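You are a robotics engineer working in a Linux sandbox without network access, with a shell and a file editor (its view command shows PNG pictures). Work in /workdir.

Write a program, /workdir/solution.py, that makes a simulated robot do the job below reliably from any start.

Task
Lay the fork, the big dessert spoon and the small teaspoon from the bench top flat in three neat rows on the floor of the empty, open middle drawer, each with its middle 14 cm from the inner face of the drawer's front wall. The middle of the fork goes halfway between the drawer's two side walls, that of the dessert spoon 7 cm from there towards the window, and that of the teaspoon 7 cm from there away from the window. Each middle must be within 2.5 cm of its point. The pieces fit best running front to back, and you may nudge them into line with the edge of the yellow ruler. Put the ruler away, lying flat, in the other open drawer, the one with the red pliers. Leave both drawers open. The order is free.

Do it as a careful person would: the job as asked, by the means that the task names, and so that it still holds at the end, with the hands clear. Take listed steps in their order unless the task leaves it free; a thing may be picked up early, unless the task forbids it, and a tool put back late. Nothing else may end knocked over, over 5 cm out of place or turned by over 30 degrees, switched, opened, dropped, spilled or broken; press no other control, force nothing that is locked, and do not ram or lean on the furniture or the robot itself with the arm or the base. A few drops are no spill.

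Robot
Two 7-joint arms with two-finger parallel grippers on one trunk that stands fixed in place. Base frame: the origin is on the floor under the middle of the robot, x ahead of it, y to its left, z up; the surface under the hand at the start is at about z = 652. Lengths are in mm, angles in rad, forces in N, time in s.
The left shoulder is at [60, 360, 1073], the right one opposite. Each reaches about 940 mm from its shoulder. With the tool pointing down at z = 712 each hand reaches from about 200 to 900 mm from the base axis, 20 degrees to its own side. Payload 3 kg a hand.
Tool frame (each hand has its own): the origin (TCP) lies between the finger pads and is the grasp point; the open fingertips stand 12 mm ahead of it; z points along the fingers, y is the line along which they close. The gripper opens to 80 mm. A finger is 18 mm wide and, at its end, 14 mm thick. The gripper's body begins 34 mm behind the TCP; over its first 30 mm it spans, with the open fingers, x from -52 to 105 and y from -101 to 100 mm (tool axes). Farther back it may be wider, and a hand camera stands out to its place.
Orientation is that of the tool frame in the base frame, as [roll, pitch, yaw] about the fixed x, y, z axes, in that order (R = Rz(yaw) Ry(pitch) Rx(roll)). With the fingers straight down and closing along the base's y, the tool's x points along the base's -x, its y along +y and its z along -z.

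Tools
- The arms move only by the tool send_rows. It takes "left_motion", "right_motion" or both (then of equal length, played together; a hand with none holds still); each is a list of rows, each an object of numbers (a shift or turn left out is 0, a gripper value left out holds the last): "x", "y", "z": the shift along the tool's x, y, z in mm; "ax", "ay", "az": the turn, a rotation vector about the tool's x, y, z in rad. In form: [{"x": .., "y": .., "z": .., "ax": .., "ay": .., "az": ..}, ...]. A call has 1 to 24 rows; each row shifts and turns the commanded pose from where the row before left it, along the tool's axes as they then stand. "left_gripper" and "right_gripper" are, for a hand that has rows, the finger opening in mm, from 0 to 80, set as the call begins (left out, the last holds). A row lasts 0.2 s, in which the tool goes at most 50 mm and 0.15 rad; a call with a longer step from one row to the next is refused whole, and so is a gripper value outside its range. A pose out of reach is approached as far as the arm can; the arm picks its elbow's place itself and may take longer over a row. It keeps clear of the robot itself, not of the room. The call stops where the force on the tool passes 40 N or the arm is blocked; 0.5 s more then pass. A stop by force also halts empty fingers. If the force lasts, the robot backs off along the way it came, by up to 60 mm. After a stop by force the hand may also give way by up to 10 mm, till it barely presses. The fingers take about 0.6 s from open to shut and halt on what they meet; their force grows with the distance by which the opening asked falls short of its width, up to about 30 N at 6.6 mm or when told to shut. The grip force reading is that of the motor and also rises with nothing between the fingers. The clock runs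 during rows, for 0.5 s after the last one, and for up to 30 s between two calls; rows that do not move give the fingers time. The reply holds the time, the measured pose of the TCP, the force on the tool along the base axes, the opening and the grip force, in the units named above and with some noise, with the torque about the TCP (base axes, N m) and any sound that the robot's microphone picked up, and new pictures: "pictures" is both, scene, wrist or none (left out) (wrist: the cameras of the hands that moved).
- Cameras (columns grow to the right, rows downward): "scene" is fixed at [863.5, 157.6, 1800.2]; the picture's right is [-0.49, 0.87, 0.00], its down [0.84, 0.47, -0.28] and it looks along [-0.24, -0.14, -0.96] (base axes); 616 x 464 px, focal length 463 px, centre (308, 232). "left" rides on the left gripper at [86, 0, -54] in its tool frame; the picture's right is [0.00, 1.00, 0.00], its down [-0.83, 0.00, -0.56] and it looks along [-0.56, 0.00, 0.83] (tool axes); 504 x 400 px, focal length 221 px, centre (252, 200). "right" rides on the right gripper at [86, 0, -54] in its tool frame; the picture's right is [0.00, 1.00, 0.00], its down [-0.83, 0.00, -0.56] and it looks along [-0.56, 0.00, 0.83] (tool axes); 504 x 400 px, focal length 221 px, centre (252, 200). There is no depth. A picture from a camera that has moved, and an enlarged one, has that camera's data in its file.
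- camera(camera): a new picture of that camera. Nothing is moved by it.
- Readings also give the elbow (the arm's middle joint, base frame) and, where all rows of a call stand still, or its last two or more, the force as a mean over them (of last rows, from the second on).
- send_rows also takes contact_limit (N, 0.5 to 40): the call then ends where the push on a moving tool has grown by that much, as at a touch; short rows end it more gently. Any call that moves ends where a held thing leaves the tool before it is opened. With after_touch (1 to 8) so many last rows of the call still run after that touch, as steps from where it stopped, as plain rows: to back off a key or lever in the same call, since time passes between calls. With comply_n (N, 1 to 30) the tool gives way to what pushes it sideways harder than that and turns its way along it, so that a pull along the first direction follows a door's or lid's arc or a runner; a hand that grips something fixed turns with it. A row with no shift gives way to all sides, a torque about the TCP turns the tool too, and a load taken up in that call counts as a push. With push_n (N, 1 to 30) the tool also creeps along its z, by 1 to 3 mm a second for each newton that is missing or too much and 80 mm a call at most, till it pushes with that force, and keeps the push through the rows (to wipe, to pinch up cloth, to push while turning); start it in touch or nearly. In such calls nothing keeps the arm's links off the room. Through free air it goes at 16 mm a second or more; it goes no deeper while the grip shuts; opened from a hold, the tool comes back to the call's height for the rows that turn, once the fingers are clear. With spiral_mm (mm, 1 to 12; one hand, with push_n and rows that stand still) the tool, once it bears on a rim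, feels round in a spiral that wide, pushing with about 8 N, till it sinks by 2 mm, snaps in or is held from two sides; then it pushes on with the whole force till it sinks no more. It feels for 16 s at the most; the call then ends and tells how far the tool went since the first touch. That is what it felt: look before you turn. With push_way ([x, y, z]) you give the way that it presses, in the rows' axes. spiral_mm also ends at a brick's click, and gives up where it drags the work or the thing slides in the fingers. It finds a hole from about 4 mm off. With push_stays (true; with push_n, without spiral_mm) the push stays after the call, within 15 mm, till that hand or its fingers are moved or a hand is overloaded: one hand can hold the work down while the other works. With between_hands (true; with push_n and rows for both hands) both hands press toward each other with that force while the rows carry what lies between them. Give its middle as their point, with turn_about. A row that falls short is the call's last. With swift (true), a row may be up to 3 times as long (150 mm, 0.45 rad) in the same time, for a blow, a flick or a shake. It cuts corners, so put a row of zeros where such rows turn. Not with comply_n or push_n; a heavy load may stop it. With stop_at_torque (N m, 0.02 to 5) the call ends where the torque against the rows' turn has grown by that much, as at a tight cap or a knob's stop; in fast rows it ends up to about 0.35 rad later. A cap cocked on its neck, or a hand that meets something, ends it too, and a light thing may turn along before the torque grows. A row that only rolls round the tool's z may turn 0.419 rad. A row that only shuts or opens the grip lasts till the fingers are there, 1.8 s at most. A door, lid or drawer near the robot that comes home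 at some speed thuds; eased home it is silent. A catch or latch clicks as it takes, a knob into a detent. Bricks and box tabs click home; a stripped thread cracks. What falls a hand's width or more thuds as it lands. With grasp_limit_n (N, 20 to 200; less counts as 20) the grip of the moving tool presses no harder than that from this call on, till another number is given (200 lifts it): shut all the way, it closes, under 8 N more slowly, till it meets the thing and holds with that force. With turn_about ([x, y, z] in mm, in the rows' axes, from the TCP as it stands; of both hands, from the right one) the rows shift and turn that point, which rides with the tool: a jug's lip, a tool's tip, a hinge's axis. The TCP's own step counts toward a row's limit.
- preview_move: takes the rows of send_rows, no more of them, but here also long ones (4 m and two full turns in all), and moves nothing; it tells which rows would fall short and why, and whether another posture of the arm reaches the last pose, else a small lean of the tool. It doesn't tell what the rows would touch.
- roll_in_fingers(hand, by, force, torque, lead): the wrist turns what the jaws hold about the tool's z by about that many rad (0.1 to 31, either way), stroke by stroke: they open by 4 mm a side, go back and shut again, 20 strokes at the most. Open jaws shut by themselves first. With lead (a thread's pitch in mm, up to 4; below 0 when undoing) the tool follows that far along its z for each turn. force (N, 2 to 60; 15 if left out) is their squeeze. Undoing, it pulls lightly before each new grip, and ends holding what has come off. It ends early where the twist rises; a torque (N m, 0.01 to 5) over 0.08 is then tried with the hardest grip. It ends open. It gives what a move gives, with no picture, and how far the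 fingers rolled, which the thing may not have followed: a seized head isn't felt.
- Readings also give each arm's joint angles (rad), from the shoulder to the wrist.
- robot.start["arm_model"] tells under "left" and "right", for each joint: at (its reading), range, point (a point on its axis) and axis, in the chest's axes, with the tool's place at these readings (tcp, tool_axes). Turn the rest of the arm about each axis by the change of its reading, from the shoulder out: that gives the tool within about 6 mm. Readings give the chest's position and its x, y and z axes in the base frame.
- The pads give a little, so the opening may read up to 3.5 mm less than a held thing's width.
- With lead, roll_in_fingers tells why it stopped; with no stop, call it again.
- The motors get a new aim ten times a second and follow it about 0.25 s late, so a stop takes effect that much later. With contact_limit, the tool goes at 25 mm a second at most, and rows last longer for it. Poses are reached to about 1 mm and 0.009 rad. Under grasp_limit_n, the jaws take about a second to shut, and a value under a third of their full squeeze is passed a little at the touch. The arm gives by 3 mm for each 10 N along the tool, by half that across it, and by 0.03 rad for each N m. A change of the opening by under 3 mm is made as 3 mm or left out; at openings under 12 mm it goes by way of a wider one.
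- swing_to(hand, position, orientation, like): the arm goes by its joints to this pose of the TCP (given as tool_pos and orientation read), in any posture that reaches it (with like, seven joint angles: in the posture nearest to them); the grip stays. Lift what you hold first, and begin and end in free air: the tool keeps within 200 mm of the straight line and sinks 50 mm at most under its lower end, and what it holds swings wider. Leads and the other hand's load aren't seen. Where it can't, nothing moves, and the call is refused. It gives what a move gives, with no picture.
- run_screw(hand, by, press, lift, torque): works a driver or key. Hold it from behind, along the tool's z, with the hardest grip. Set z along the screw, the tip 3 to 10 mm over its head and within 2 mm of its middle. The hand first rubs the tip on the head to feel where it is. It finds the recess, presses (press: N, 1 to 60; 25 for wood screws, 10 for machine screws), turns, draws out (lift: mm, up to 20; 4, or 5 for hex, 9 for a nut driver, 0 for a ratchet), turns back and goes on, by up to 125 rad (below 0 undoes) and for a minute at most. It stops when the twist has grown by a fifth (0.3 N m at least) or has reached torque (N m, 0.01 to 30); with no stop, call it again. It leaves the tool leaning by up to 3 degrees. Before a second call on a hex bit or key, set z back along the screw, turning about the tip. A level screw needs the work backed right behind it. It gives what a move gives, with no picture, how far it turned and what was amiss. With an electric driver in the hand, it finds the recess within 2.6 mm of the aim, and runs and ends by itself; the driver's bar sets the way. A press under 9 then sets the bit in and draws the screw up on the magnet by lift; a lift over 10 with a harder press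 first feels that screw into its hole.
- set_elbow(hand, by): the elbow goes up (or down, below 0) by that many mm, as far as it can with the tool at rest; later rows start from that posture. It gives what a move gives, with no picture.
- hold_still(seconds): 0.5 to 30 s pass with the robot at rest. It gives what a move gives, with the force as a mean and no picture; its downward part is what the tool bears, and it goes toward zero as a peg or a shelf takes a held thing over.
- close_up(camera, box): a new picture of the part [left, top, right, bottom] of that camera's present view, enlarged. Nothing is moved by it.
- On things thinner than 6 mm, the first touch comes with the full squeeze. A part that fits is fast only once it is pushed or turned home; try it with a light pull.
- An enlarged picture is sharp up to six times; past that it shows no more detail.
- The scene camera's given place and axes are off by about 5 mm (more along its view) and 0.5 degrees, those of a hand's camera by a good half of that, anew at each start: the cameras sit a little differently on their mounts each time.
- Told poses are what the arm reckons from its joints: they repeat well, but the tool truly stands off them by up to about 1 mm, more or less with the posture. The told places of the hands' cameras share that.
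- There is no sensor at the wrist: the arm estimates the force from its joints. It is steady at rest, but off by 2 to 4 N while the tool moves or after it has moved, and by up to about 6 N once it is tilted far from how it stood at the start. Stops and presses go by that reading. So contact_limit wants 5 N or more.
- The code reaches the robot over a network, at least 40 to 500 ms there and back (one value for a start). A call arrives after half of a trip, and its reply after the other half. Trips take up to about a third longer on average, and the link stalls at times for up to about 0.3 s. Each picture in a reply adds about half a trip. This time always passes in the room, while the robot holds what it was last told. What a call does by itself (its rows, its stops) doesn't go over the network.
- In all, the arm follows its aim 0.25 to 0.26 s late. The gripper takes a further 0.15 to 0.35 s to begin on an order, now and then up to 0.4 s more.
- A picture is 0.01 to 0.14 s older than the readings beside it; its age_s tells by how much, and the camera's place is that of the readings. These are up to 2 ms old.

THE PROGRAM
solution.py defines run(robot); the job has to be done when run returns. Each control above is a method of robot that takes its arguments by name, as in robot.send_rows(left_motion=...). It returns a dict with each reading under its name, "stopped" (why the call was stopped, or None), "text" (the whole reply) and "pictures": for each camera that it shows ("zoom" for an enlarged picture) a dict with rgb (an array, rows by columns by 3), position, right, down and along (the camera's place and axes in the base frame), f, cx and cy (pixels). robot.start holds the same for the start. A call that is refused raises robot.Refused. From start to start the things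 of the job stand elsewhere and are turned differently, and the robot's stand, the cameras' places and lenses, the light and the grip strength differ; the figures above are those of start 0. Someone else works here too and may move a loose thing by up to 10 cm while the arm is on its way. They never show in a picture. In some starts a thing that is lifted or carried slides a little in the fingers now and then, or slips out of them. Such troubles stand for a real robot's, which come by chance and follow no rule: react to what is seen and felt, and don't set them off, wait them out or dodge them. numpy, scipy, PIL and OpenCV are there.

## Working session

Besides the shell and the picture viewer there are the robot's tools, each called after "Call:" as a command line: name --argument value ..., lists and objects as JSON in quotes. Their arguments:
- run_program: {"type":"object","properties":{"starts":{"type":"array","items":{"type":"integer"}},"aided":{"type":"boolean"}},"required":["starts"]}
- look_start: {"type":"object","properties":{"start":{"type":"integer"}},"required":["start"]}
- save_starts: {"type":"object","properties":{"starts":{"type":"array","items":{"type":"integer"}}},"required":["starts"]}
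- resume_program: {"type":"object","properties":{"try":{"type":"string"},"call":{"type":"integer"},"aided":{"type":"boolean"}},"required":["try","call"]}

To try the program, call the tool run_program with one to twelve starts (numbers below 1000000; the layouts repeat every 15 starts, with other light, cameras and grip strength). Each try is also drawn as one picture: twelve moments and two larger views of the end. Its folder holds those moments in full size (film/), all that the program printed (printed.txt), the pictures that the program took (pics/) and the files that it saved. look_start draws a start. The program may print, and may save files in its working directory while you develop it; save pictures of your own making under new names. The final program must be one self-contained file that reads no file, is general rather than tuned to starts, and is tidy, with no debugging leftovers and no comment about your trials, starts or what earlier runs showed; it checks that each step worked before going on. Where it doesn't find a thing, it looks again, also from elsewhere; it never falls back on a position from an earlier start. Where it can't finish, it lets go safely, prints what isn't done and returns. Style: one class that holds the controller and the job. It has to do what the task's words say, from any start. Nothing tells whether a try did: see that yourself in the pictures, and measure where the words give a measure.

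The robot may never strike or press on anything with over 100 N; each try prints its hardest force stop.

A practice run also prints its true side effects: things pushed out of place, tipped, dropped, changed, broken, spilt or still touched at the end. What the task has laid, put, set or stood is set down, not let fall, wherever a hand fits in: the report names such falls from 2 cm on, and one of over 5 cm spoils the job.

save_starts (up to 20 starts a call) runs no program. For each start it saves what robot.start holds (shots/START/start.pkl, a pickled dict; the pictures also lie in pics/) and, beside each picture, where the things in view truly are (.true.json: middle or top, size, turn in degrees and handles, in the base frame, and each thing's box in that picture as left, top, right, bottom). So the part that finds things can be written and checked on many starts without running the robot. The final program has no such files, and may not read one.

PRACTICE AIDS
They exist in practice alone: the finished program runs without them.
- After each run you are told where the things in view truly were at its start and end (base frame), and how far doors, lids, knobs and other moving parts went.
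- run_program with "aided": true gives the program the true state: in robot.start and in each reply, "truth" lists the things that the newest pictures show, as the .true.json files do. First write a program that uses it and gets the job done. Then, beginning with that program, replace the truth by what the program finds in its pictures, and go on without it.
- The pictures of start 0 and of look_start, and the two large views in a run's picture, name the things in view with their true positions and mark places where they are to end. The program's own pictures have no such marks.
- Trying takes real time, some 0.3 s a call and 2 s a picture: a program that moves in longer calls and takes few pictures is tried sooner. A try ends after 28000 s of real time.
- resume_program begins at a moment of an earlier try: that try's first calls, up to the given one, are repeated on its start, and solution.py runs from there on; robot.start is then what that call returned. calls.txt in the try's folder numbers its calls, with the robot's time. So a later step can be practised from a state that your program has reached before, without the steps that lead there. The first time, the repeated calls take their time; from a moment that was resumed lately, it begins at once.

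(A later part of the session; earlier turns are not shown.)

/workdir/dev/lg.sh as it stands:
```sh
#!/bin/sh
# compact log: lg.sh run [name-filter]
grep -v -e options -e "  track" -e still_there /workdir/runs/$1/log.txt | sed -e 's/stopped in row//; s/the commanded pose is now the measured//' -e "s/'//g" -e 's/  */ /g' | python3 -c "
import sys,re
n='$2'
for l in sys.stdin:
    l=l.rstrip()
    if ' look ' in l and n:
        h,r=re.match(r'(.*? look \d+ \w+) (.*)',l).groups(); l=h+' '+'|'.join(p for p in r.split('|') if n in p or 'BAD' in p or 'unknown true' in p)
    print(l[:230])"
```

```bash
cd /workdir && dev/lg.sh $(ls runs | tail -1) | grep -v -e steer -e touch_down -e "carry True" -e " low " -e "plan_set_down \[" -e "lay True" | sed -e 's/approach {place: \[[^]]*\], /approach /; s/, pose:.*opening/ op/; s/, width.*//' | cut -c1-230 | head -70
```

```text
179 look 0 drawer fork: [521.26 147.53 652. -0.01] err 0 -0 -1d t0 | dessert spoon: [522.32 218.18 652. 0.01] err 1 0 -0d t0 | teaspoon: [520.26 78.43 652. 0.02] err -3 1 -2d t18 |
179 SCENARIO teaspoon 150 10 22 0.9
189 approach grip: [0.0, 0.0, 0.0] op: 28.92
196 pick True 4.8
206 look 2 drawer fork: [520.56 148.85 652.4 0. ] err -0 1 0d t0 | dessert spoon: [520.53 214.89 652.4 -0.02] err -0 -1 -2d t17 | teaspoon: [526.35 144.12 652.4 0.84] err -1 1 2d t4 |
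206 ===== teaspoon
217 approach grip: [-48.0, 0.0, 0.0] op: 24.23
224 pick True 8.2
237 look 4 drawer fork: [522.07 147.79 652.2 -0.02] err 1 1 -1d t0 | dessert spoon: [521.01 214.18 652.2 -0.03] err -0 -2 -3d t17 | teaspoon: [553.12 78.07 652.2 -0.02] err -1 1 -0d t0 |
237 ===== teaspoon
247 approach grip: [0.0, 0.0, 0.0] op: 28.92
255 pick True 5.0
266 look 6 drawer fork: [521.9 148.56 652.2 -0. ] err 1 2 -0d t0 | dessert spoon: [520.81 214. 652.2 -0.04] err -0 -2 -3d t17 | teaspoon: [519.9 79.04 652.2 -0. ] err -1 2 -0d t0 |
266 RESULT [[fork, [521.0, 147.0, 663.0], 0.0, 0, True], [dessert spoon, [521.0, 216.0, 661.0], 1.0, 17, True], [teaspoon, [521.0, 77.0, 659.0], 0.0, 0, True]]
266 SCENARIO fork 45 -20 66 -1.4
275 approach grip: [-4.0, 0.0, 0.0] op: 29.99
283 pick True 6.2
295 look 8 drawer fork: unknown true [446.0, 133.0, 661.0] | dessert spoon: [520.57 216.68 652.2 -0.04] err -0 1 -3d t17 | teaspoon: [520.57 76.65 652.2 0.01] err -0 -0 1d t0 |
298 look 9 bench fork: unknown true [446.0, 133.0, 661.0] | dessert spoon: [520.57 216.68 652.2 -0.04] err -0 1 -3d t17 | teaspoon: [520.57 76.65 652.2 0.01] err -0 -0 1d t0 |
302 look 10 drawer fork: unknown true [446.0, 133.0, 661.0] | dessert spoon: [520.79 216.91 652.2 -0.04] err -0 1 -3d t17 | teaspoon: [520.83 78.46 652.2 -0.01] err -0 1 -1d t0 |
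305 look 11 drawer fork: unknown true [446.0, 133.0, 661.0] | dessert spoon: [520.79 216.49 652.2 -0. ] err -0 0 -1d t17 | teaspoon: [517.79 76.92 652.2 -0.02] err -3 -0 -1d t0 |
308 look 12 drawer fork: [516.6 217.65 652.2 -3.03] err -68 87 -96d t99 BAD | dessert spoon: [520.67 214.91 652.2 -0.06] err -0 -1 -5d t17 | teaspoon: [520.69 77.19 652.2 0. ] err -0 0 0d t0 |
308 ===== fork
308 plan_drag None
308 drag False
313 look 13 drawer fork: unknown true [446.0, 133.0, 661.0] | dessert spoon: [520.91 216.62 652.2 -0.04] err -0 1 -3d t17 | teaspoon: [520.89 78.22 652.2 -0.02] err -0 1 -1d t0 |
317 look 14 bench fork: unknown true [446.0, 133.0, 661.0] | dessert spoon: [520.91 216.62 652.2 -0.04] err -0 1 -3d t17 | teaspoon: [520.89 78.22 652.2 -0.02] err -0 1 -1d t0 |
320 look 15 drawer fork: unknown true [446.0, 133.0, 661.0] | dessert spoon: [523.41 215.4 652.2 -0.06] err 2 -1 -4d t17 | teaspoon: [520.47 78.12 652.2 0.02] err -1 1 1d t0 |
323 look 16 drawer fork: unknown true [446.0, 133.0, 661.0] | dessert spoon: [520.53 216.6 652.2 -0.02] err -0 1 -2d t17 | teaspoon: [519.55 78.6 652.2 -0.02] err -1 2 -1d t0 |
326 look 17 drawer fork: [512.45 217.92 652.2 -3.02] err -69 83 -95d t99 BAD | dessert spoon: [521.36 215.51 652.2 -0.06] err 0 -0 -4d t17 | teaspoon: [518.35 77.43 652.2 0. ] err -3 0 0d t0 |
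326 ===== fork
326 plan_drag None
326 drag False
332 look 18 bench fork: unknown true [446.0, 133.0, 661.0] | dessert spoon: [521.36 215.51 652.2 -0.06] err 0 -0 -4d t17 | teaspoon: [518.35 77.43 652.2 0. ] err -3 0 0d t0 |
335 look 19 drawer fork: unknown true [446.0, 133.0, 661.0] | dessert spoon: [518.81 217.02 652.2 -0.03] err -2 1 -3d t17 | teaspoon: [520.77 76.87 652.2 0.01] err -0 -0 1d t0 |
339 look 20 bench fork: unknown true [446.0, 133.0, 661.0] | dessert spoon: [518.81 217.02 652.2 -0.03] err -2 1 -3d t17 | teaspoon: [520.77 76.87 652.2 0.01] err -0 -0 1d t0 |
342 look 21 bench fork: unknown true [446.0, 133.0, 661.0] | dessert spoon: [518.81 217.02 652.2 -0.03] err -2 1 -3d t17 | teaspoon: [520.77 76.87 652.2 0.01] err -0 -0 1d t0 |
346 look 22 bench fork: unknown true [446.0, 133.0, 661.0] | dessert spoon: [518.81 217.02 652.2 -0.03] err -2 1 -3d t17 | teaspoon: [520.77 76.87 652.2 0.01] err -0 -0 1d t0 |
349 look 23 drawer fork: unknown true [446.0, 133.0, 661.0] | dessert spoon: [521.08 216.72 652.2 -0.03] err 0 1 -3d t17 | teaspoon: [520.19 76.97 652.2 -0. ] err -1 -0 -0d t0 |
352 look 24 drawer fork: unknown true [446.0, 133.0, 661.0] | dessert spoon: [519.34 217.08 652.2 -0.01] err -2 1 -2d t17 | teaspoon: [518.37 79.32 652.2 -0.02] err -3 2 -1d t0 |
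355 look 25 drawer fork: [517.9 217.49 652.2 -3.02] err -68 88 -95d t99 BAD | dessert spoon: [520.81 215.9 652.2 -0.05] err -0 -0 -4d t17 | teaspoon: [517.77 77.18 652.2 0. ] err -3 0 0d t0 |
355 ===== fork
355 plan_drag None
355 drag False
360 look 26 drawer fork: unknown true [446.0, 133.0, 661.0] | dessert spoon: [519.84 217.1 652.2 -0.01] err -1 1 -2d t17 | teaspoon: [517.8 76.74 652.2 -0.02] err -3 -0 -1d t0 |
363 look 27 bench fork: unknown true [446.0, 133.0, 661.0] | dessert spoon: [519.84 217.1 652.2 -0.01] err -1 1 -2d t17 | teaspoon: [517.8 76.74 652.2 -0.02] err -3 -0 -1d t0 |
366 look 28 drawer fork: unknown true [446.0, 133.0, 661.0] | dessert spoon: [520.1 216.92 652.2 -0.04] err -1 1 -3d t17 | teaspoon: [518.08 78.77 652.2 -0. ] err -3 2 -0d t0 |
370 look 29 drawer fork: unknown true [446.0, 133.0, 661.0] | dessert spoon: [520.77 214.23 652.2 -0.04] err -0 -2 -3d t17 | teaspoon: [519.78 76.75 652.2 -0. ] err -1 -0 -0d t0 |
373 look 30 drawer fork: [512.55 218.35 652.2 -3.01] err -70 83 -95d t99 BAD | dessert spoon: [521.53 214.71 652.2 -0.02] err 1 -1 -2d t17 | teaspoon: [521.55 76.98 652.2 -0. ] err 1 -0 -0d t0 |
373 ===== fork
373 plan_drag None
373 drag False
377 look 31 drawer fork: unknown true [446.0, 133.0, 661.0] | dessert spoon: [520.14 216.72 652.2 -0.01] err -1 1 -2d t17 | teaspoon: [518.17 79.22 652.2 -0.02] err -3 2 -1d t0 |
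381 look 32 bench fork: unknown true [446.0, 133.0, 661.0] | dessert spoon: [520.14 216.72 652.2 -0.01] err -1 1 -2d t17 | teaspoon: [518.17 79.22 652.2 -0.02] err -3 2 -1d t0 |
384 look 33 drawer fork: unknown true [446.0, 133.0, 661.0] | dessert spoon: [523.22 215.42 652.2 -0.06] err 2 -1 -4d t17 | teaspoon: [520.25 76.67 652.2 -0. ] err -1 -0 -0d t0 |
387 look 34 drawer fork: unknown true [446.0, 133.0, 661.0] | dessert spoon: [520.1 216.71 652.2 -0.04] err -1 1 -3d t17 | teaspoon: [520.1 78.44 652.2 -0.02] err -1 1 -1d t0 |
390 look 35 drawer fork: [512.35 218.47 652.2 -3.02] err -70 83 -95d t99 BAD | dessert spoon: [521.39 215.15 652.2 -0.06] err 0 -1 -5d t17 | teaspoon: [518.38 77.06 652.2 0. ] err -3 0 0d t0 |
390 ===== fork
390 plan_drag None
390 drag False
394 look 36 drawer fork: [512.85 218.05 652.2 -3.01] err -69 83 -95d t99 BAD | dessert spoon: [521.85 214.79 652.2 -0.03] err 1 -1 -3d t17 | teaspoon: [518.85 77.43 652.2 0. ] err -2 0 0d t0 |
394 ===== fork
394 plan_drag None
394 drag False
400 look 37 bench fork: unknown true [446.0, 133.0, 661.0] | dessert spoon: [521.85 214.79 652.2 -0.03] err 1 -1 -3d t17 | teaspoon: [518.85 77.43 652.2 0. ] err -2 0 0d t0 |
403 look 38 drawer fork: [516.66 218.82 652.2 -3.01] err -69 87 -95d t99 BAD | dessert spoon: [520.48 214.66 652.2 -0.04] err -1 -1 -3d t17 | teaspoon: [520.55 76.87 652.2 0. ] err -0 -0 0d t0 |
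403 ===== fork
403 plan_drag None
403 drag False
407 look 39 drawer fork: unknown true [446.0, 133.0, 661.0] | dessert spoon: [523.16 216.08 652.2 -0.06] err 2 0 -4d t17 | teaspoon: [520.15 78.69 652.2 -0.01] err -1 2 -1d t0 |
```

```bash
cd /workdir && ls dev runs && wc -l dev/vis.py dev/ctl.py && cat dev/vis.py
```

```text
dev:
aid1.py
aid2.py
base.py
ctl.py
ctl_v1.py
ctl_v2.py
ctl_v3.py
ctl_v4.py
ctl_v5.py
ds.py
e1.py
e2.py
ev.sh
geo.py
lg.sh
mkres.py
mont.py
prof.py
prof2.py
res.py
slips.py
solution_aided_v1.py
t1.py
t2.py
t3.py
t4.py
t5.py
t6.py
tf.py
tp.py
ts.py
ts2.py
tv.py
tv2.py
tv3.py
tv4.py
tv5.py
tv6.py
vis.py
vis_v1.py
vis_v2.py
vis_v3.py
vis_v4.py
x1.py

runs:
002_start0
003_start1
003_start3
004_start8
005_start3
006_start0
006_start1
006_start10
006_start12
006_start13
006_start14
006_start2
006_start4
006_start5
006_start6
006_start7
006_start9
007_start0
008_start13
009_start13
010_start13
011_start13
012_start13
013_start11
013_start17
014_start15
014_start16
014_start18
014_start19
014_start20
014_start21
014_start22
014_start23
015_start20
016_start20
017_start21
018_start21
019_start21
020_start24
020_start25
020_start26
020_start27
020_start28
020_start29
020_start30
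020_start31
020_start32
020_start33
020_start34
020_start35
021_start33
022_start27
023_start36
023_start37
023_start38
023_start39
023_start40
023_start41
023_start42
023_start43
023_start44
023_start45
023_start46
023_start47
024_start44
025_start44
026_start44
027_start21
028_start21
029_start35
030_start40
  357 dev/vis.py
  685 dev/ctl.py
 1042 total
import itertools
from types import SimpleNamespace

import cv2
import numpy as np
from scipy.ndimage import median_filter
from scipy.spatial.transform import Rotation

# ---------------------------------------------------------------- shapes (mm)

# A thing's rim from its handle end to its head, as it lies: (along, half width, height).
FORK_RIM = np.array([(-96.5, 1.5, 2), (-93.5, 4.2, 2), (-88, 5.4, 1), (-55, 4.8, 2), (-20, 3.4, 5.5), (12, 2.1, 8.5),
                     (20, 4.3, 7), (30, 8.6, 5), (38, 11.6, 3), (50, 12.3, 1), (62, 11.6, 2), (79, 11.4, 9),
                     (96.5, 10.8, 20)])
SPOON_RIM = np.array([(-93.5, 1.5, 1.5), (-91, 4.4, 2), (-86, 5.7, 1), (-60, 5.4, 1.5), (-20, 3.7, 8), (20, 2.4, 13.5),
                      (32, 3.1, 14), (37, 8.2, 13.5), (45, 14.8, 12), (55, 19, 10), (65, 19.5, 9.5), (75, 17.3, 9.5),
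                      (85, 12.4, 9.5), (92, 5.4, 8), (94.5, 1.2, 8)])
RULER_RIM = np.array([(-156, 0, 3), (-156, 17, 3), (156, 17, 3), (156, 0, 3)], float)
RIMS = {"fork": FORK_RIM, "dessert spoon": SPOON_RIM, "teaspoon": 0.742 * SPOON_RIM, "ruler": RULER_RIM}
CUTLERY = ("fork", "dessert spoon", "teaspoon")

# A drawer's own frame: origin on its floor, at the middle of the front wall's inner face, x to the back.
HALF_INSIDE, WALL, WALL_HEIGHT = 190, 12, 73
PANEL_FRONT, PANEL_BACK, PANEL_HALF, PANEL_HEIGHT = -31, -11, 208, 103
BENCH_HEIGHT, BENCH_THICKNESS, FLOOR_UNDER_BENCH = 800, 43, 148

# A hand's camera in the tool frame: its place, and its picture's right, down and line of sight.
CAMERA_PLACE = np.array([86, 0, -54])
CAMERA_AXES = np.array([[0, 1, 0], [-0.826, 0, -0.563], [-0.563, 0, 0.826]])

# One finger in the tool frame, y counted outward from its gripping face: the pad's edge, the whole silhouette.
PAD_EDGES = [[(9, 0, 11.3), (9, 9, 11.3), (9, 9, -3.7), (-9, 8.6, -3.5), (-9, 0, -3.5), (-9, 0, 2.5)],
             [(9, 9, 11.3), (9, 13.8, 11.3), (9, 13.8, -3.8)]]
FINGER = np.array([(9, -4, 13.5), (9, 16, 13.5), (9, 17, -2), (10, 28, -19), (11, 28, -34), (-10, 9, -29),
                   (-10, 12, -18), (-9, -2, -6), (-9, -2, 15)])


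def polyline(corners, pitch):
    """Points about `pitch` apart along a chain of corners, and the direction at each."""
    points, ways = [], []
    for a, b in zip(corners[:-1], corners[1:]):
        a, b = np.array(a, float), np.array(b, float)
        length = np.linalg.norm(b - a)
        n = max(1, round(length / pitch))
        points += [a + (b - a) * (k + 0.5) / n for k in range(n)]
        ways += [(b - a) / length] * n
    return np.array(points), np.array(ways)


def edge_model(chains, pitch):
    points, ways = (np.vstack(part) for part in zip(*(polyline(chain, pitch) for chain in chains)))
    return SimpleNamespace(points=points, ways=ways, probes=None)


def thing_model(name, slope=0.0):
    """A thing's outline, with probes (point, way, gap) inside and outside its two ends and its four stretches."""
    along, half, height = RIMS[name].T
    rim = np.column_stack([along * np.cos(slope), half, height + (along - along[0]) * np.sin(slope)])
    model, length = edge_model([rim, rim[::-1] * [1, -1, 1]], 5), rim[-1, 0]
    model.rim, model.slope, model.cue = rim, slope, "steel" if name in CUTLERY else "yellow"
    inside = [(*(point * [1, share, 1]), *way, -1.0 * (abs(share) > 0)) for share in (0, 0.8)
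              for point, way in zip(model.points, model.ways) if share or point[1] > 0]
    beside = [(*point, *way, gap) for gap in (4, 7.5) for point, way in zip(model.points, model.ways)]
    beyond = [(end[0], side, end[2], 0, -np.sign(end[0]), 0, gap)
              for end in rim[[0, -1]] for gap in (2.5, 5, 10) for side in (-3, 0, 3)]
    model.probes = np.array(inside + beside + beyond)
    kind = np.repeat([0, 1, 2], [len(inside), len(beside), len(beyond)])
    along = model.probes[:, 0]
    stretches = [np.clip(along / length * 2 + 2, 0, 3).astype(int) == k for k in range(4)]
    ends = [end * along > length - 10 for end in (-1, 1)]
    model.inner = np.float32([part & (kind == 0) for part in stretches + ends]).T
    model.outer = np.float32([part & (kind == 1) for part in stretches] + [part & (kind == 2) for part in ends]).T
    return model


def drawer_model():
    across = [[(x, -half, z), (x, half, z)] for x, half, z in
              [(PANEL_FRONT, PANEL_HALF, PANEL_HEIGHT), (PANEL_BACK, PANEL_HALF, PANEL_HEIGHT),
               (PANEL_BACK, HALF_INSIDE, WALL_HEIGHT), (0, HALF_INSIDE, 0)]]
    side = [[(0, HALF_INSIDE + WALL, WALL_HEIGHT), (230, HALF_INSIDE + WALL, WALL_HEIGHT)],
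            [(0, HALF_INSIDE + WALL, WALL_HEIGHT), (230, HALF_INSIDE + WALL, WALL_HEIGHT)],
            [(230, HALF_INSIDE, 0), (0, HALF_INSIDE, 0), (0, HALF_INSIDE, WALL_HEIGHT)],
            [(PANEL_FRONT, PANEL_HALF, PANEL_HEIGHT), (PANEL_BACK, PANEL_HALF, PANEL_HEIGHT),
             (PANEL_BACK, PANEL_HALF, WALL_HEIGHT)]]
    return edge_model(across + side + [np.array(chain) * [1, -1, 1] for chain in side], 20)


# Each thing lying flat, and the ruler also as it may land after a slip, leaning on a wall or on the bench.
MODELS = {name: [thing_model(name)] for name in RIMS}
MODELS["ruler"] += [thing_model("ruler", slope) for slope in (0.17, 0.26, 0.36, 0.48, 0.62, 0.76, 0.9)]
DRAWER_MODEL = drawer_model()
BENCH_MODEL = edge_model([[(0, -250, z), (0, 250, z)] for z in (0, -BENCH_THICKNESS)], 12)

# ---------------------------------------------------------------- geometry


def wrap(angle, centre=0.0):
    return (angle - centre + np.pi) % (2 * np.pi) - np.pi + centre


def turned(points, yaw):
    """Points (..., 3) turned about the vertical; yaw may be an array that broadcasts against them."""
    c, s = np.cos(yaw), np.sin(yaw)
    x, y, z = np.moveaxis(np.asarray(points, float), -1, 0)
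    return np.stack(np.broadcast_arrays(c * x - s * y, s * x + c * y, z), -1)


def to_base(pose, points):
    """Points given in the frame pose = (x, y, z, yaw), in the base frame."""
    return turned(points, pose[3]) + pose[:3]


def to_local(pose, points):
    return turned(np.asarray(points, float) - pose[:3], -pose[3])


def grid(*axes):
    return np.array(list(itertools.product(*axes)), float)

# ---------------------------------------------------------------- vision


def edge_field(channels, knee):
    """Edge direction as a doubled-angle vector, of length near 1 where the gradient is well over the knee."""
    gy, gx = np.gradient(cv2.GaussianBlur(channels, (0, 0), 0.6).reshape(*channels.shape[:2], -1), axis=(0, 1))
    xx, xy, yy = (gx * gx).mean(2), (gx * gy).mean(2), (gy * gy).mean(2)
    return np.dstack([xx - yy, 2 * xy]) / (xx + yy + knee ** 2)[..., None]


def steel_map(logs, clear):
    """Near 1 where the picture is greyer than its surroundings or has fine glints and lines."""
    warmth = cv2.GaussianBlur(logs[..., 0] - logs[..., 2], (0, 0), 0.8)
    ground = np.where(clear > 0, warmth, np.median(warmth[clear > 0]))
    ground = median_filter(cv2.resize(ground, None, fx=0.2, fy=0.2, interpolation=cv2.INTER_AREA), 21)
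    greyer = cv2.resize(ground, warmth.shape[::-1]) - warmth
    light, disc = cv2.GaussianBlur(logs.mean(2), (0, 0), 0.6), cv2.getStructuringElement(cv2.MORPH_ELLIPSE, (7, 7))
    glints = cv2.morphologyEx(light, cv2.MORPH_CLOSE, disc) - cv2.morphologyEx(light, cv2.MORPH_OPEN, disc)
    return np.maximum((greyer - 0.04) / 0.12, (glints - 0.1) / 0.2).clip(0, 1)


def make_view(picture, tcp, axes, opening, camera_shift):
    """A hand camera's picture with its edge fields, colour maps and the mask of what the hand leaves in sight."""
    view = SimpleNamespace(
        origin=picture["position"] + axes @ camera_shift, f=picture["f"],
        axes=np.array([picture["right"], picture["down"], picture["along"]]),
        centre=np.array([picture["cx"], picture["cy"]]) - 0.5, tcp=tcp, tool_axes=axes, opening=opening,
        clear=np.ones(picture["rgb"].shape[:2], np.float32))
    for side in (1, -1):
        finger = (FINGER + [0, opening / 2, 0]) * [1, side, 1]
        cv2.fillPoly(view.clear, [project(view, tcp + finger @ axes.T).round().astype(np.int32)], 0)
    view.clear[int(project(view, tcp + axes @ [20, 0, -33.2])[1]):] = 0
    logs = np.log(picture["rgb"].astype(np.float32) + 12)
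    red, green, blue = np.moveaxis(cv2.GaussianBlur(logs, (0, 0), 0.8), 2, 0)
    yellow = (green - blue) - 1.3 * np.abs(red - green)
    view.red, view.light = (red - green) - 1.3 * np.abs(green - blue) > 0.45, logs[..., :2].mean(2)
    view.cues = {"wood": np.dstack([edge_field(logs, 0.03), np.zeros_like(yellow)]),
                 "steel": np.dstack([edge_field(logs, 0.06), steel_map(logs, view.clear)]),
                 "yellow": np.dstack([edge_field(yellow, 0.05), ((yellow - 0.12) / 0.2).clip(0, 1)])}
    return view


def project(view, points):
    seen = (points - view.origin) @ view.axes.T
    return view.centre + view.f * seen[..., :2] / np.maximum(seen[..., 2:], 1.0)


def on_plane(view, pixels, height):
    """Where the rays through these pixels meet a level plane."""
    rays = np.column_stack([(pixels - view.centre) / view.f, np.ones(len(pixels))]) @ view.axes
    return view.origin + rays * (height - view.origin[2]) / np.minimum(rays[:, 2:], -0.05)


def layer(view, kind, blur=0.0, mask=None):
    """An edge field and a colour map, together with where they can be trusted."""
    mask = view.clear if mask is None else mask
    field = (np.dstack([view.cues[kind], np.ones_like(mask)]) * mask[..., None]).astype(np.float32)
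    return view, cv2.GaussianBlur(field, (0, 0), blur) if blur else field


def sample(field, pixels):
    pixels = pixels.astype(np.float32)
    return cv2.remap(field, pixels[..., 0], pixels[..., 1], cv2.INTER_LINEAR)


def match_edges(layers, points, ways):
    """How well each of a batch of placed outlines lies on the pictures' edges, and its share in sight."""
    score = sight = 0.0
    for view, field in layers:
        at = project(view, points)
        du, dv = np.moveaxis(project(view, points + ways) - at, -1, 0)
        found = sample(field, at)
        agree = (found[..., 0] * (dv * dv - du * du) - found[..., 1] * 2 * du * dv) / (du * du + dv * dv + 1e-9)
        score, sight = score + agree.mean(1) / len(layers), sight + found[..., 3].mean(1) / len(layers)
    return score / np.maximum(0.7 * sight + 0.3, 0.6), sight


def match_area(view, field, model, poses):
    """How well a thing at each of the poses stands out from its surroundings, in all of its parts."""
    points = turned(model.probes[:, :3], poses[:, 3:]) + poses[:, None, :3]
    outward = np.cross(view.origin - points, turned(model.probes[:, 3:6], poses[:, 3:]))
    points += outward * (model.probes[:, 6] / np.sqrt((outward ** 2).sum(-1)))[..., None]
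    found = sample(field, project(view, points))
    inner, outer = ((found[..., 2] @ part + 0.1 * unseen * part.sum(0)) / (found[..., 3] @ part + 0.1 * part.sum(0))
                    for part, unseen in ((model.inner, 0.5), (model.outer, 0.15)))
    return 0.7 * (inner - outer).mean(1) + 0.3 * (inner - outer).min(1)


def match_poses(layers, model, poses):
    results = []
    for part in np.array_split(poses, 1 + len(poses) // 500):
        yaw = part[:, 3:]
        score, sight = match_edges(layers, turned(model.points, yaw) + part[:, None, :3], turned(model.ways, yaw))
        if model.probes is not None:
            score = 0.4 * score + 0.8 * match_area(*layers[0], model, part)
        results.append((score, sight))
    return (np.concatenate(column) for column in zip(*results))


def refine(layers, model, poses, steps, scales):
    """Pattern search from each pose; steps = (along, across, up, yaw) in the model's own frame."""
    moves = grid(*[(0, -step, step) if step else (0,) for step in steps])
    for scale in scales:
        trials = np.repeat(poses[:, None], len(moves), 1)
        trials[..., :3] += turned(scale * moves[:, :3], poses[:, 3:])
        trials[..., 3] += scale * moves[:, 3]
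        scores, _ = match_poses(layers, model, trials.reshape(-1, 4))
        poses = trials[np.arange(len(poses)), scores.reshape(len(poses), -1).argmax(1)]
    return poses


def best_apart(poses, scores, count, reach):
    """The best poses, none within `reach` mm and 0.2 rad of a better one."""
    poses, kept = poses[np.argsort(-scores)], []
    while len(poses) and len(kept) < count:
        kept.append(poses[0])
        poses = poses[(np.linalg.norm(poses[:, :2] - poses[0, :2], axis=1) > reach)
                      | (np.abs(wrap(poses[:, 3] - poses[0, 3])) > 0.2)]
    return np.array(kept)


def fit_furniture(views, model, starts, steps):
    """The pose of a piece of furniture that fits the views best, from a grid of starts, and its score."""
    coarse, sharp = ([layer(view, "wood", blur) for view in views] for blur in (2.0, 0))
    scores, _ = match_poses(coarse, model, starts)
    poses = refine(coarse, model, best_apart(starts, scores, 12, 8), steps, (1, 1, 0.5))
    poses = refine(sharp, model, poses, steps, (0.5, 0.5, 0.25, 0.25, 0.12))
    scores, _ = match_poses(sharp, model, poses)
    return poses[scores.argmax()], scores.max()


def camera_offset(views):
    """Where a hand's camera truly sits, against its told place (tool axes), by where it sees the finger pads."""
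    def score(shifts, blur):
        total = 0.0
        for view in views:
            pads = edge_model([(np.array(chain) + [0, view.opening / 2, 0]) * [1, side, 1]
                               for chain in PAD_EDGES for side in (1, -1)], 1.5)
            points = view.tcp + (pads.points - shifts[:, None]) @ view.tool_axes.T
            total += match_edges([layer(view, "steel", blur, np.ones_like(view.clear))], points,
                                 pads.ways @ view.tool_axes.T)[0]
        return total / len(views)

    shifts = grid(*[np.arange(-7, 7.1, 1.0)] * 3)
    shifts = shifts[score(shifts, 1.0).argmax()] + grid(*[np.arange(-1, 1.1, 0.25)] * 3)
    scores = score(shifts, 0)
    return shifts[scores.argmax()], scores.max()


def rough_poses(view, field, model, height):
    """Poses on a level surface at which a thing's shape fits the colour map, seen from straight above."""
    pitch, half = 3.0, int(model.points[:, 0].max() / 3.0) + 6
    spots = grid(view.origin[0] + pitch * np.arange(-60, 150), view.origin[1] + pitch * np.arange(-140, 140), [height])
    level = spots.reshape(210, 280, 3) + [0, 0, model.points[:, 2].mean()]
    plan = cv2.GaussianBlur(sample(field, project(view, level))[..., 2], (0, 0), 0.8)
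    probes = model.probes[:, :3] + model.probes[:, 6:] * np.cross([0, 0, 1], model.probes[:, 3:6])
    weights = (model.inner / model.inner.sum(0) - model.outer / model.outer.sum(0)).mean(1)
    yaws, fits = np.linspace(-np.pi, np.pi, 72, endpoint=False), []
    for yaw in yaws:
        kernel = np.zeros((2 * half + 1, 2 * half + 1), np.float32)
        np.add.at(kernel, tuple((turned(probes, yaw)[:, :2] / pitch).round().astype(int).T + half), weights)
        fits.append(cv2.filter2D(plan, -1, kernel, borderType=cv2.BORDER_CONSTANT).ravel())
    scores = np.max(fits, axis=0)
    return np.column_stack([spots, yaws[np.argmax(fits, axis=0)]])[scores > 0.15], scores[scores > 0.15]


def sightings(view, mask, model, height, allowed):
    """The likeliest poses of a thing on a level surface that the mask shows, as (score, sight, pose)."""
    coarse, sharp = ([layer(view, model.cue, blur, mask)] for blur in (1.8, 0))
    poses, scores = rough_poses(*sharp[0], model, height)
    poses = best_apart(poses[allowed(poses)], scores[allowed(poses)], 10, 25)
    if not len(poses):
        return []
    poses = refine(coarse, model, poses, (4, 1.5, 0, 0.02), (2, 1, 1, 1))
    poses = refine(sharp, model, poses, (4, 1.5, 0, 0.02), (1, 0.5, 0.5, 0.25, 0.25))
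    return list(zip(*match_poses(sharp, model, poses), poses))


def track(view, mask, model, expected):
    """From close by: a thing's pose, mended sideways, its score, and how much better it fits if slid lengthwise."""
    coarse, sharp = ([layer(view, model.cue, blur, mask)] for blur in (1.8, 0))
    steps = grid([0], np.arange(-8, 8.1, 1.0), [0], np.arange(-0.08, 0.081, 0.02))
    poses = np.column_stack([to_base(expected, steps[:, :3]), expected[3] + steps[:, 3]])
    poses = poses[[next(match_poses(coarse, model, poses)).argmax()]]
    pose = refine(sharp, model, poses, (0, 1, 0, 0.01), (1, 0.5, 0.5, 0.25))[0]
    slides = np.arange(-110, 111, 5.0)
    poses = np.column_stack([to_base(pose, np.outer(slides, [1, 0, 0])), np.full(len(slides), pose[3])])
    scores = next(match_poses(sharp, model, poses))
    score = scores[np.abs(slides) <= 5].max()
    return pose, score, scores[np.abs(slides) > 20].max() - score


def shows_scale(view, pose):
    """Whether the ruler lies printed side up: its ticks and figures then make darker stripes all along it."""
    spots = to_base(pose, grid(np.arange(-130, 130, 0.5), np.arange(-11, 12), [3])).reshape(13, -1, 3)
    across = sample(view.light, project(view, spots)).reshape(13, 40, -1).mean(1)
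    return np.ptp(np.median(across - across.mean(1, keepdims=True), axis=0)) > 0.09


def region_mask(view, frame, height, inside):
    """Which pixels meet a level at this height in a frame at points (x, y) for which `inside` holds."""
    pixels = np.indices(view.clear.shape)[::-1].reshape(2, -1).T
    x, y, _ = to_local(frame, on_plane(view, pixels, frame[2] + height)).T
    return view.clear * inside(x, y).reshape(view.clear.shape)


def bench_mask(view, bench):
    """Which pixels show the near part of the bench top, or what overhangs it."""
    return region_mask(view, bench, 0, lambda x, y: x < 480)


def front_mask(view, bench):
    """Which pixels show what lies in front of the bench's edge or under it."""
    return np.prod([region_mask(view, bench, -under, lambda x, y: x < -3) for under in (0, BENCH_THICKNESS)], axis=0)


def floor_mask(view, bench, drawer):
    """Which pixels show a drawer's floor, past the bench's edge and the drawer's walls."""
    inside = [region_mask(view, drawer, height, lambda x, y: (x > -8) & (np.abs(y) < HALF_INSIDE + 8))
              for height in (0, WALL_HEIGHT)]
    behind_panel = region_mask(view, drawer, PANEL_HEIGHT, lambda x, y: x > PANEL_BACK)
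    return np.prod([front_mask(view, bench), behind_panel, *inside], axis=0)


def coincide(a, b, within):
    """Whether two poses lie on one line, with their middles no further apart than this."""
    along, across, up = np.abs(to_local(a, b[:3]))
    return along < within and across < 10 and up < 30 and abs(np.sin(a[3] - b[3])) < 0.15


def best_assignment(options):
    """One of each thing's (gain, pose or None, model), with the greatest gain in all and no two on the same spot."""
    def total(choice):
        poses = [pose for _, pose, _ in choice if pose is not None]
        clash = any(coincide(a, b, 110) for a, b in itertools.combinations(poses, 2))
        return -1.0 if clash else sum(gain for gain, _, _ in choice)

    return max(itertools.product(*options), key=total)
```

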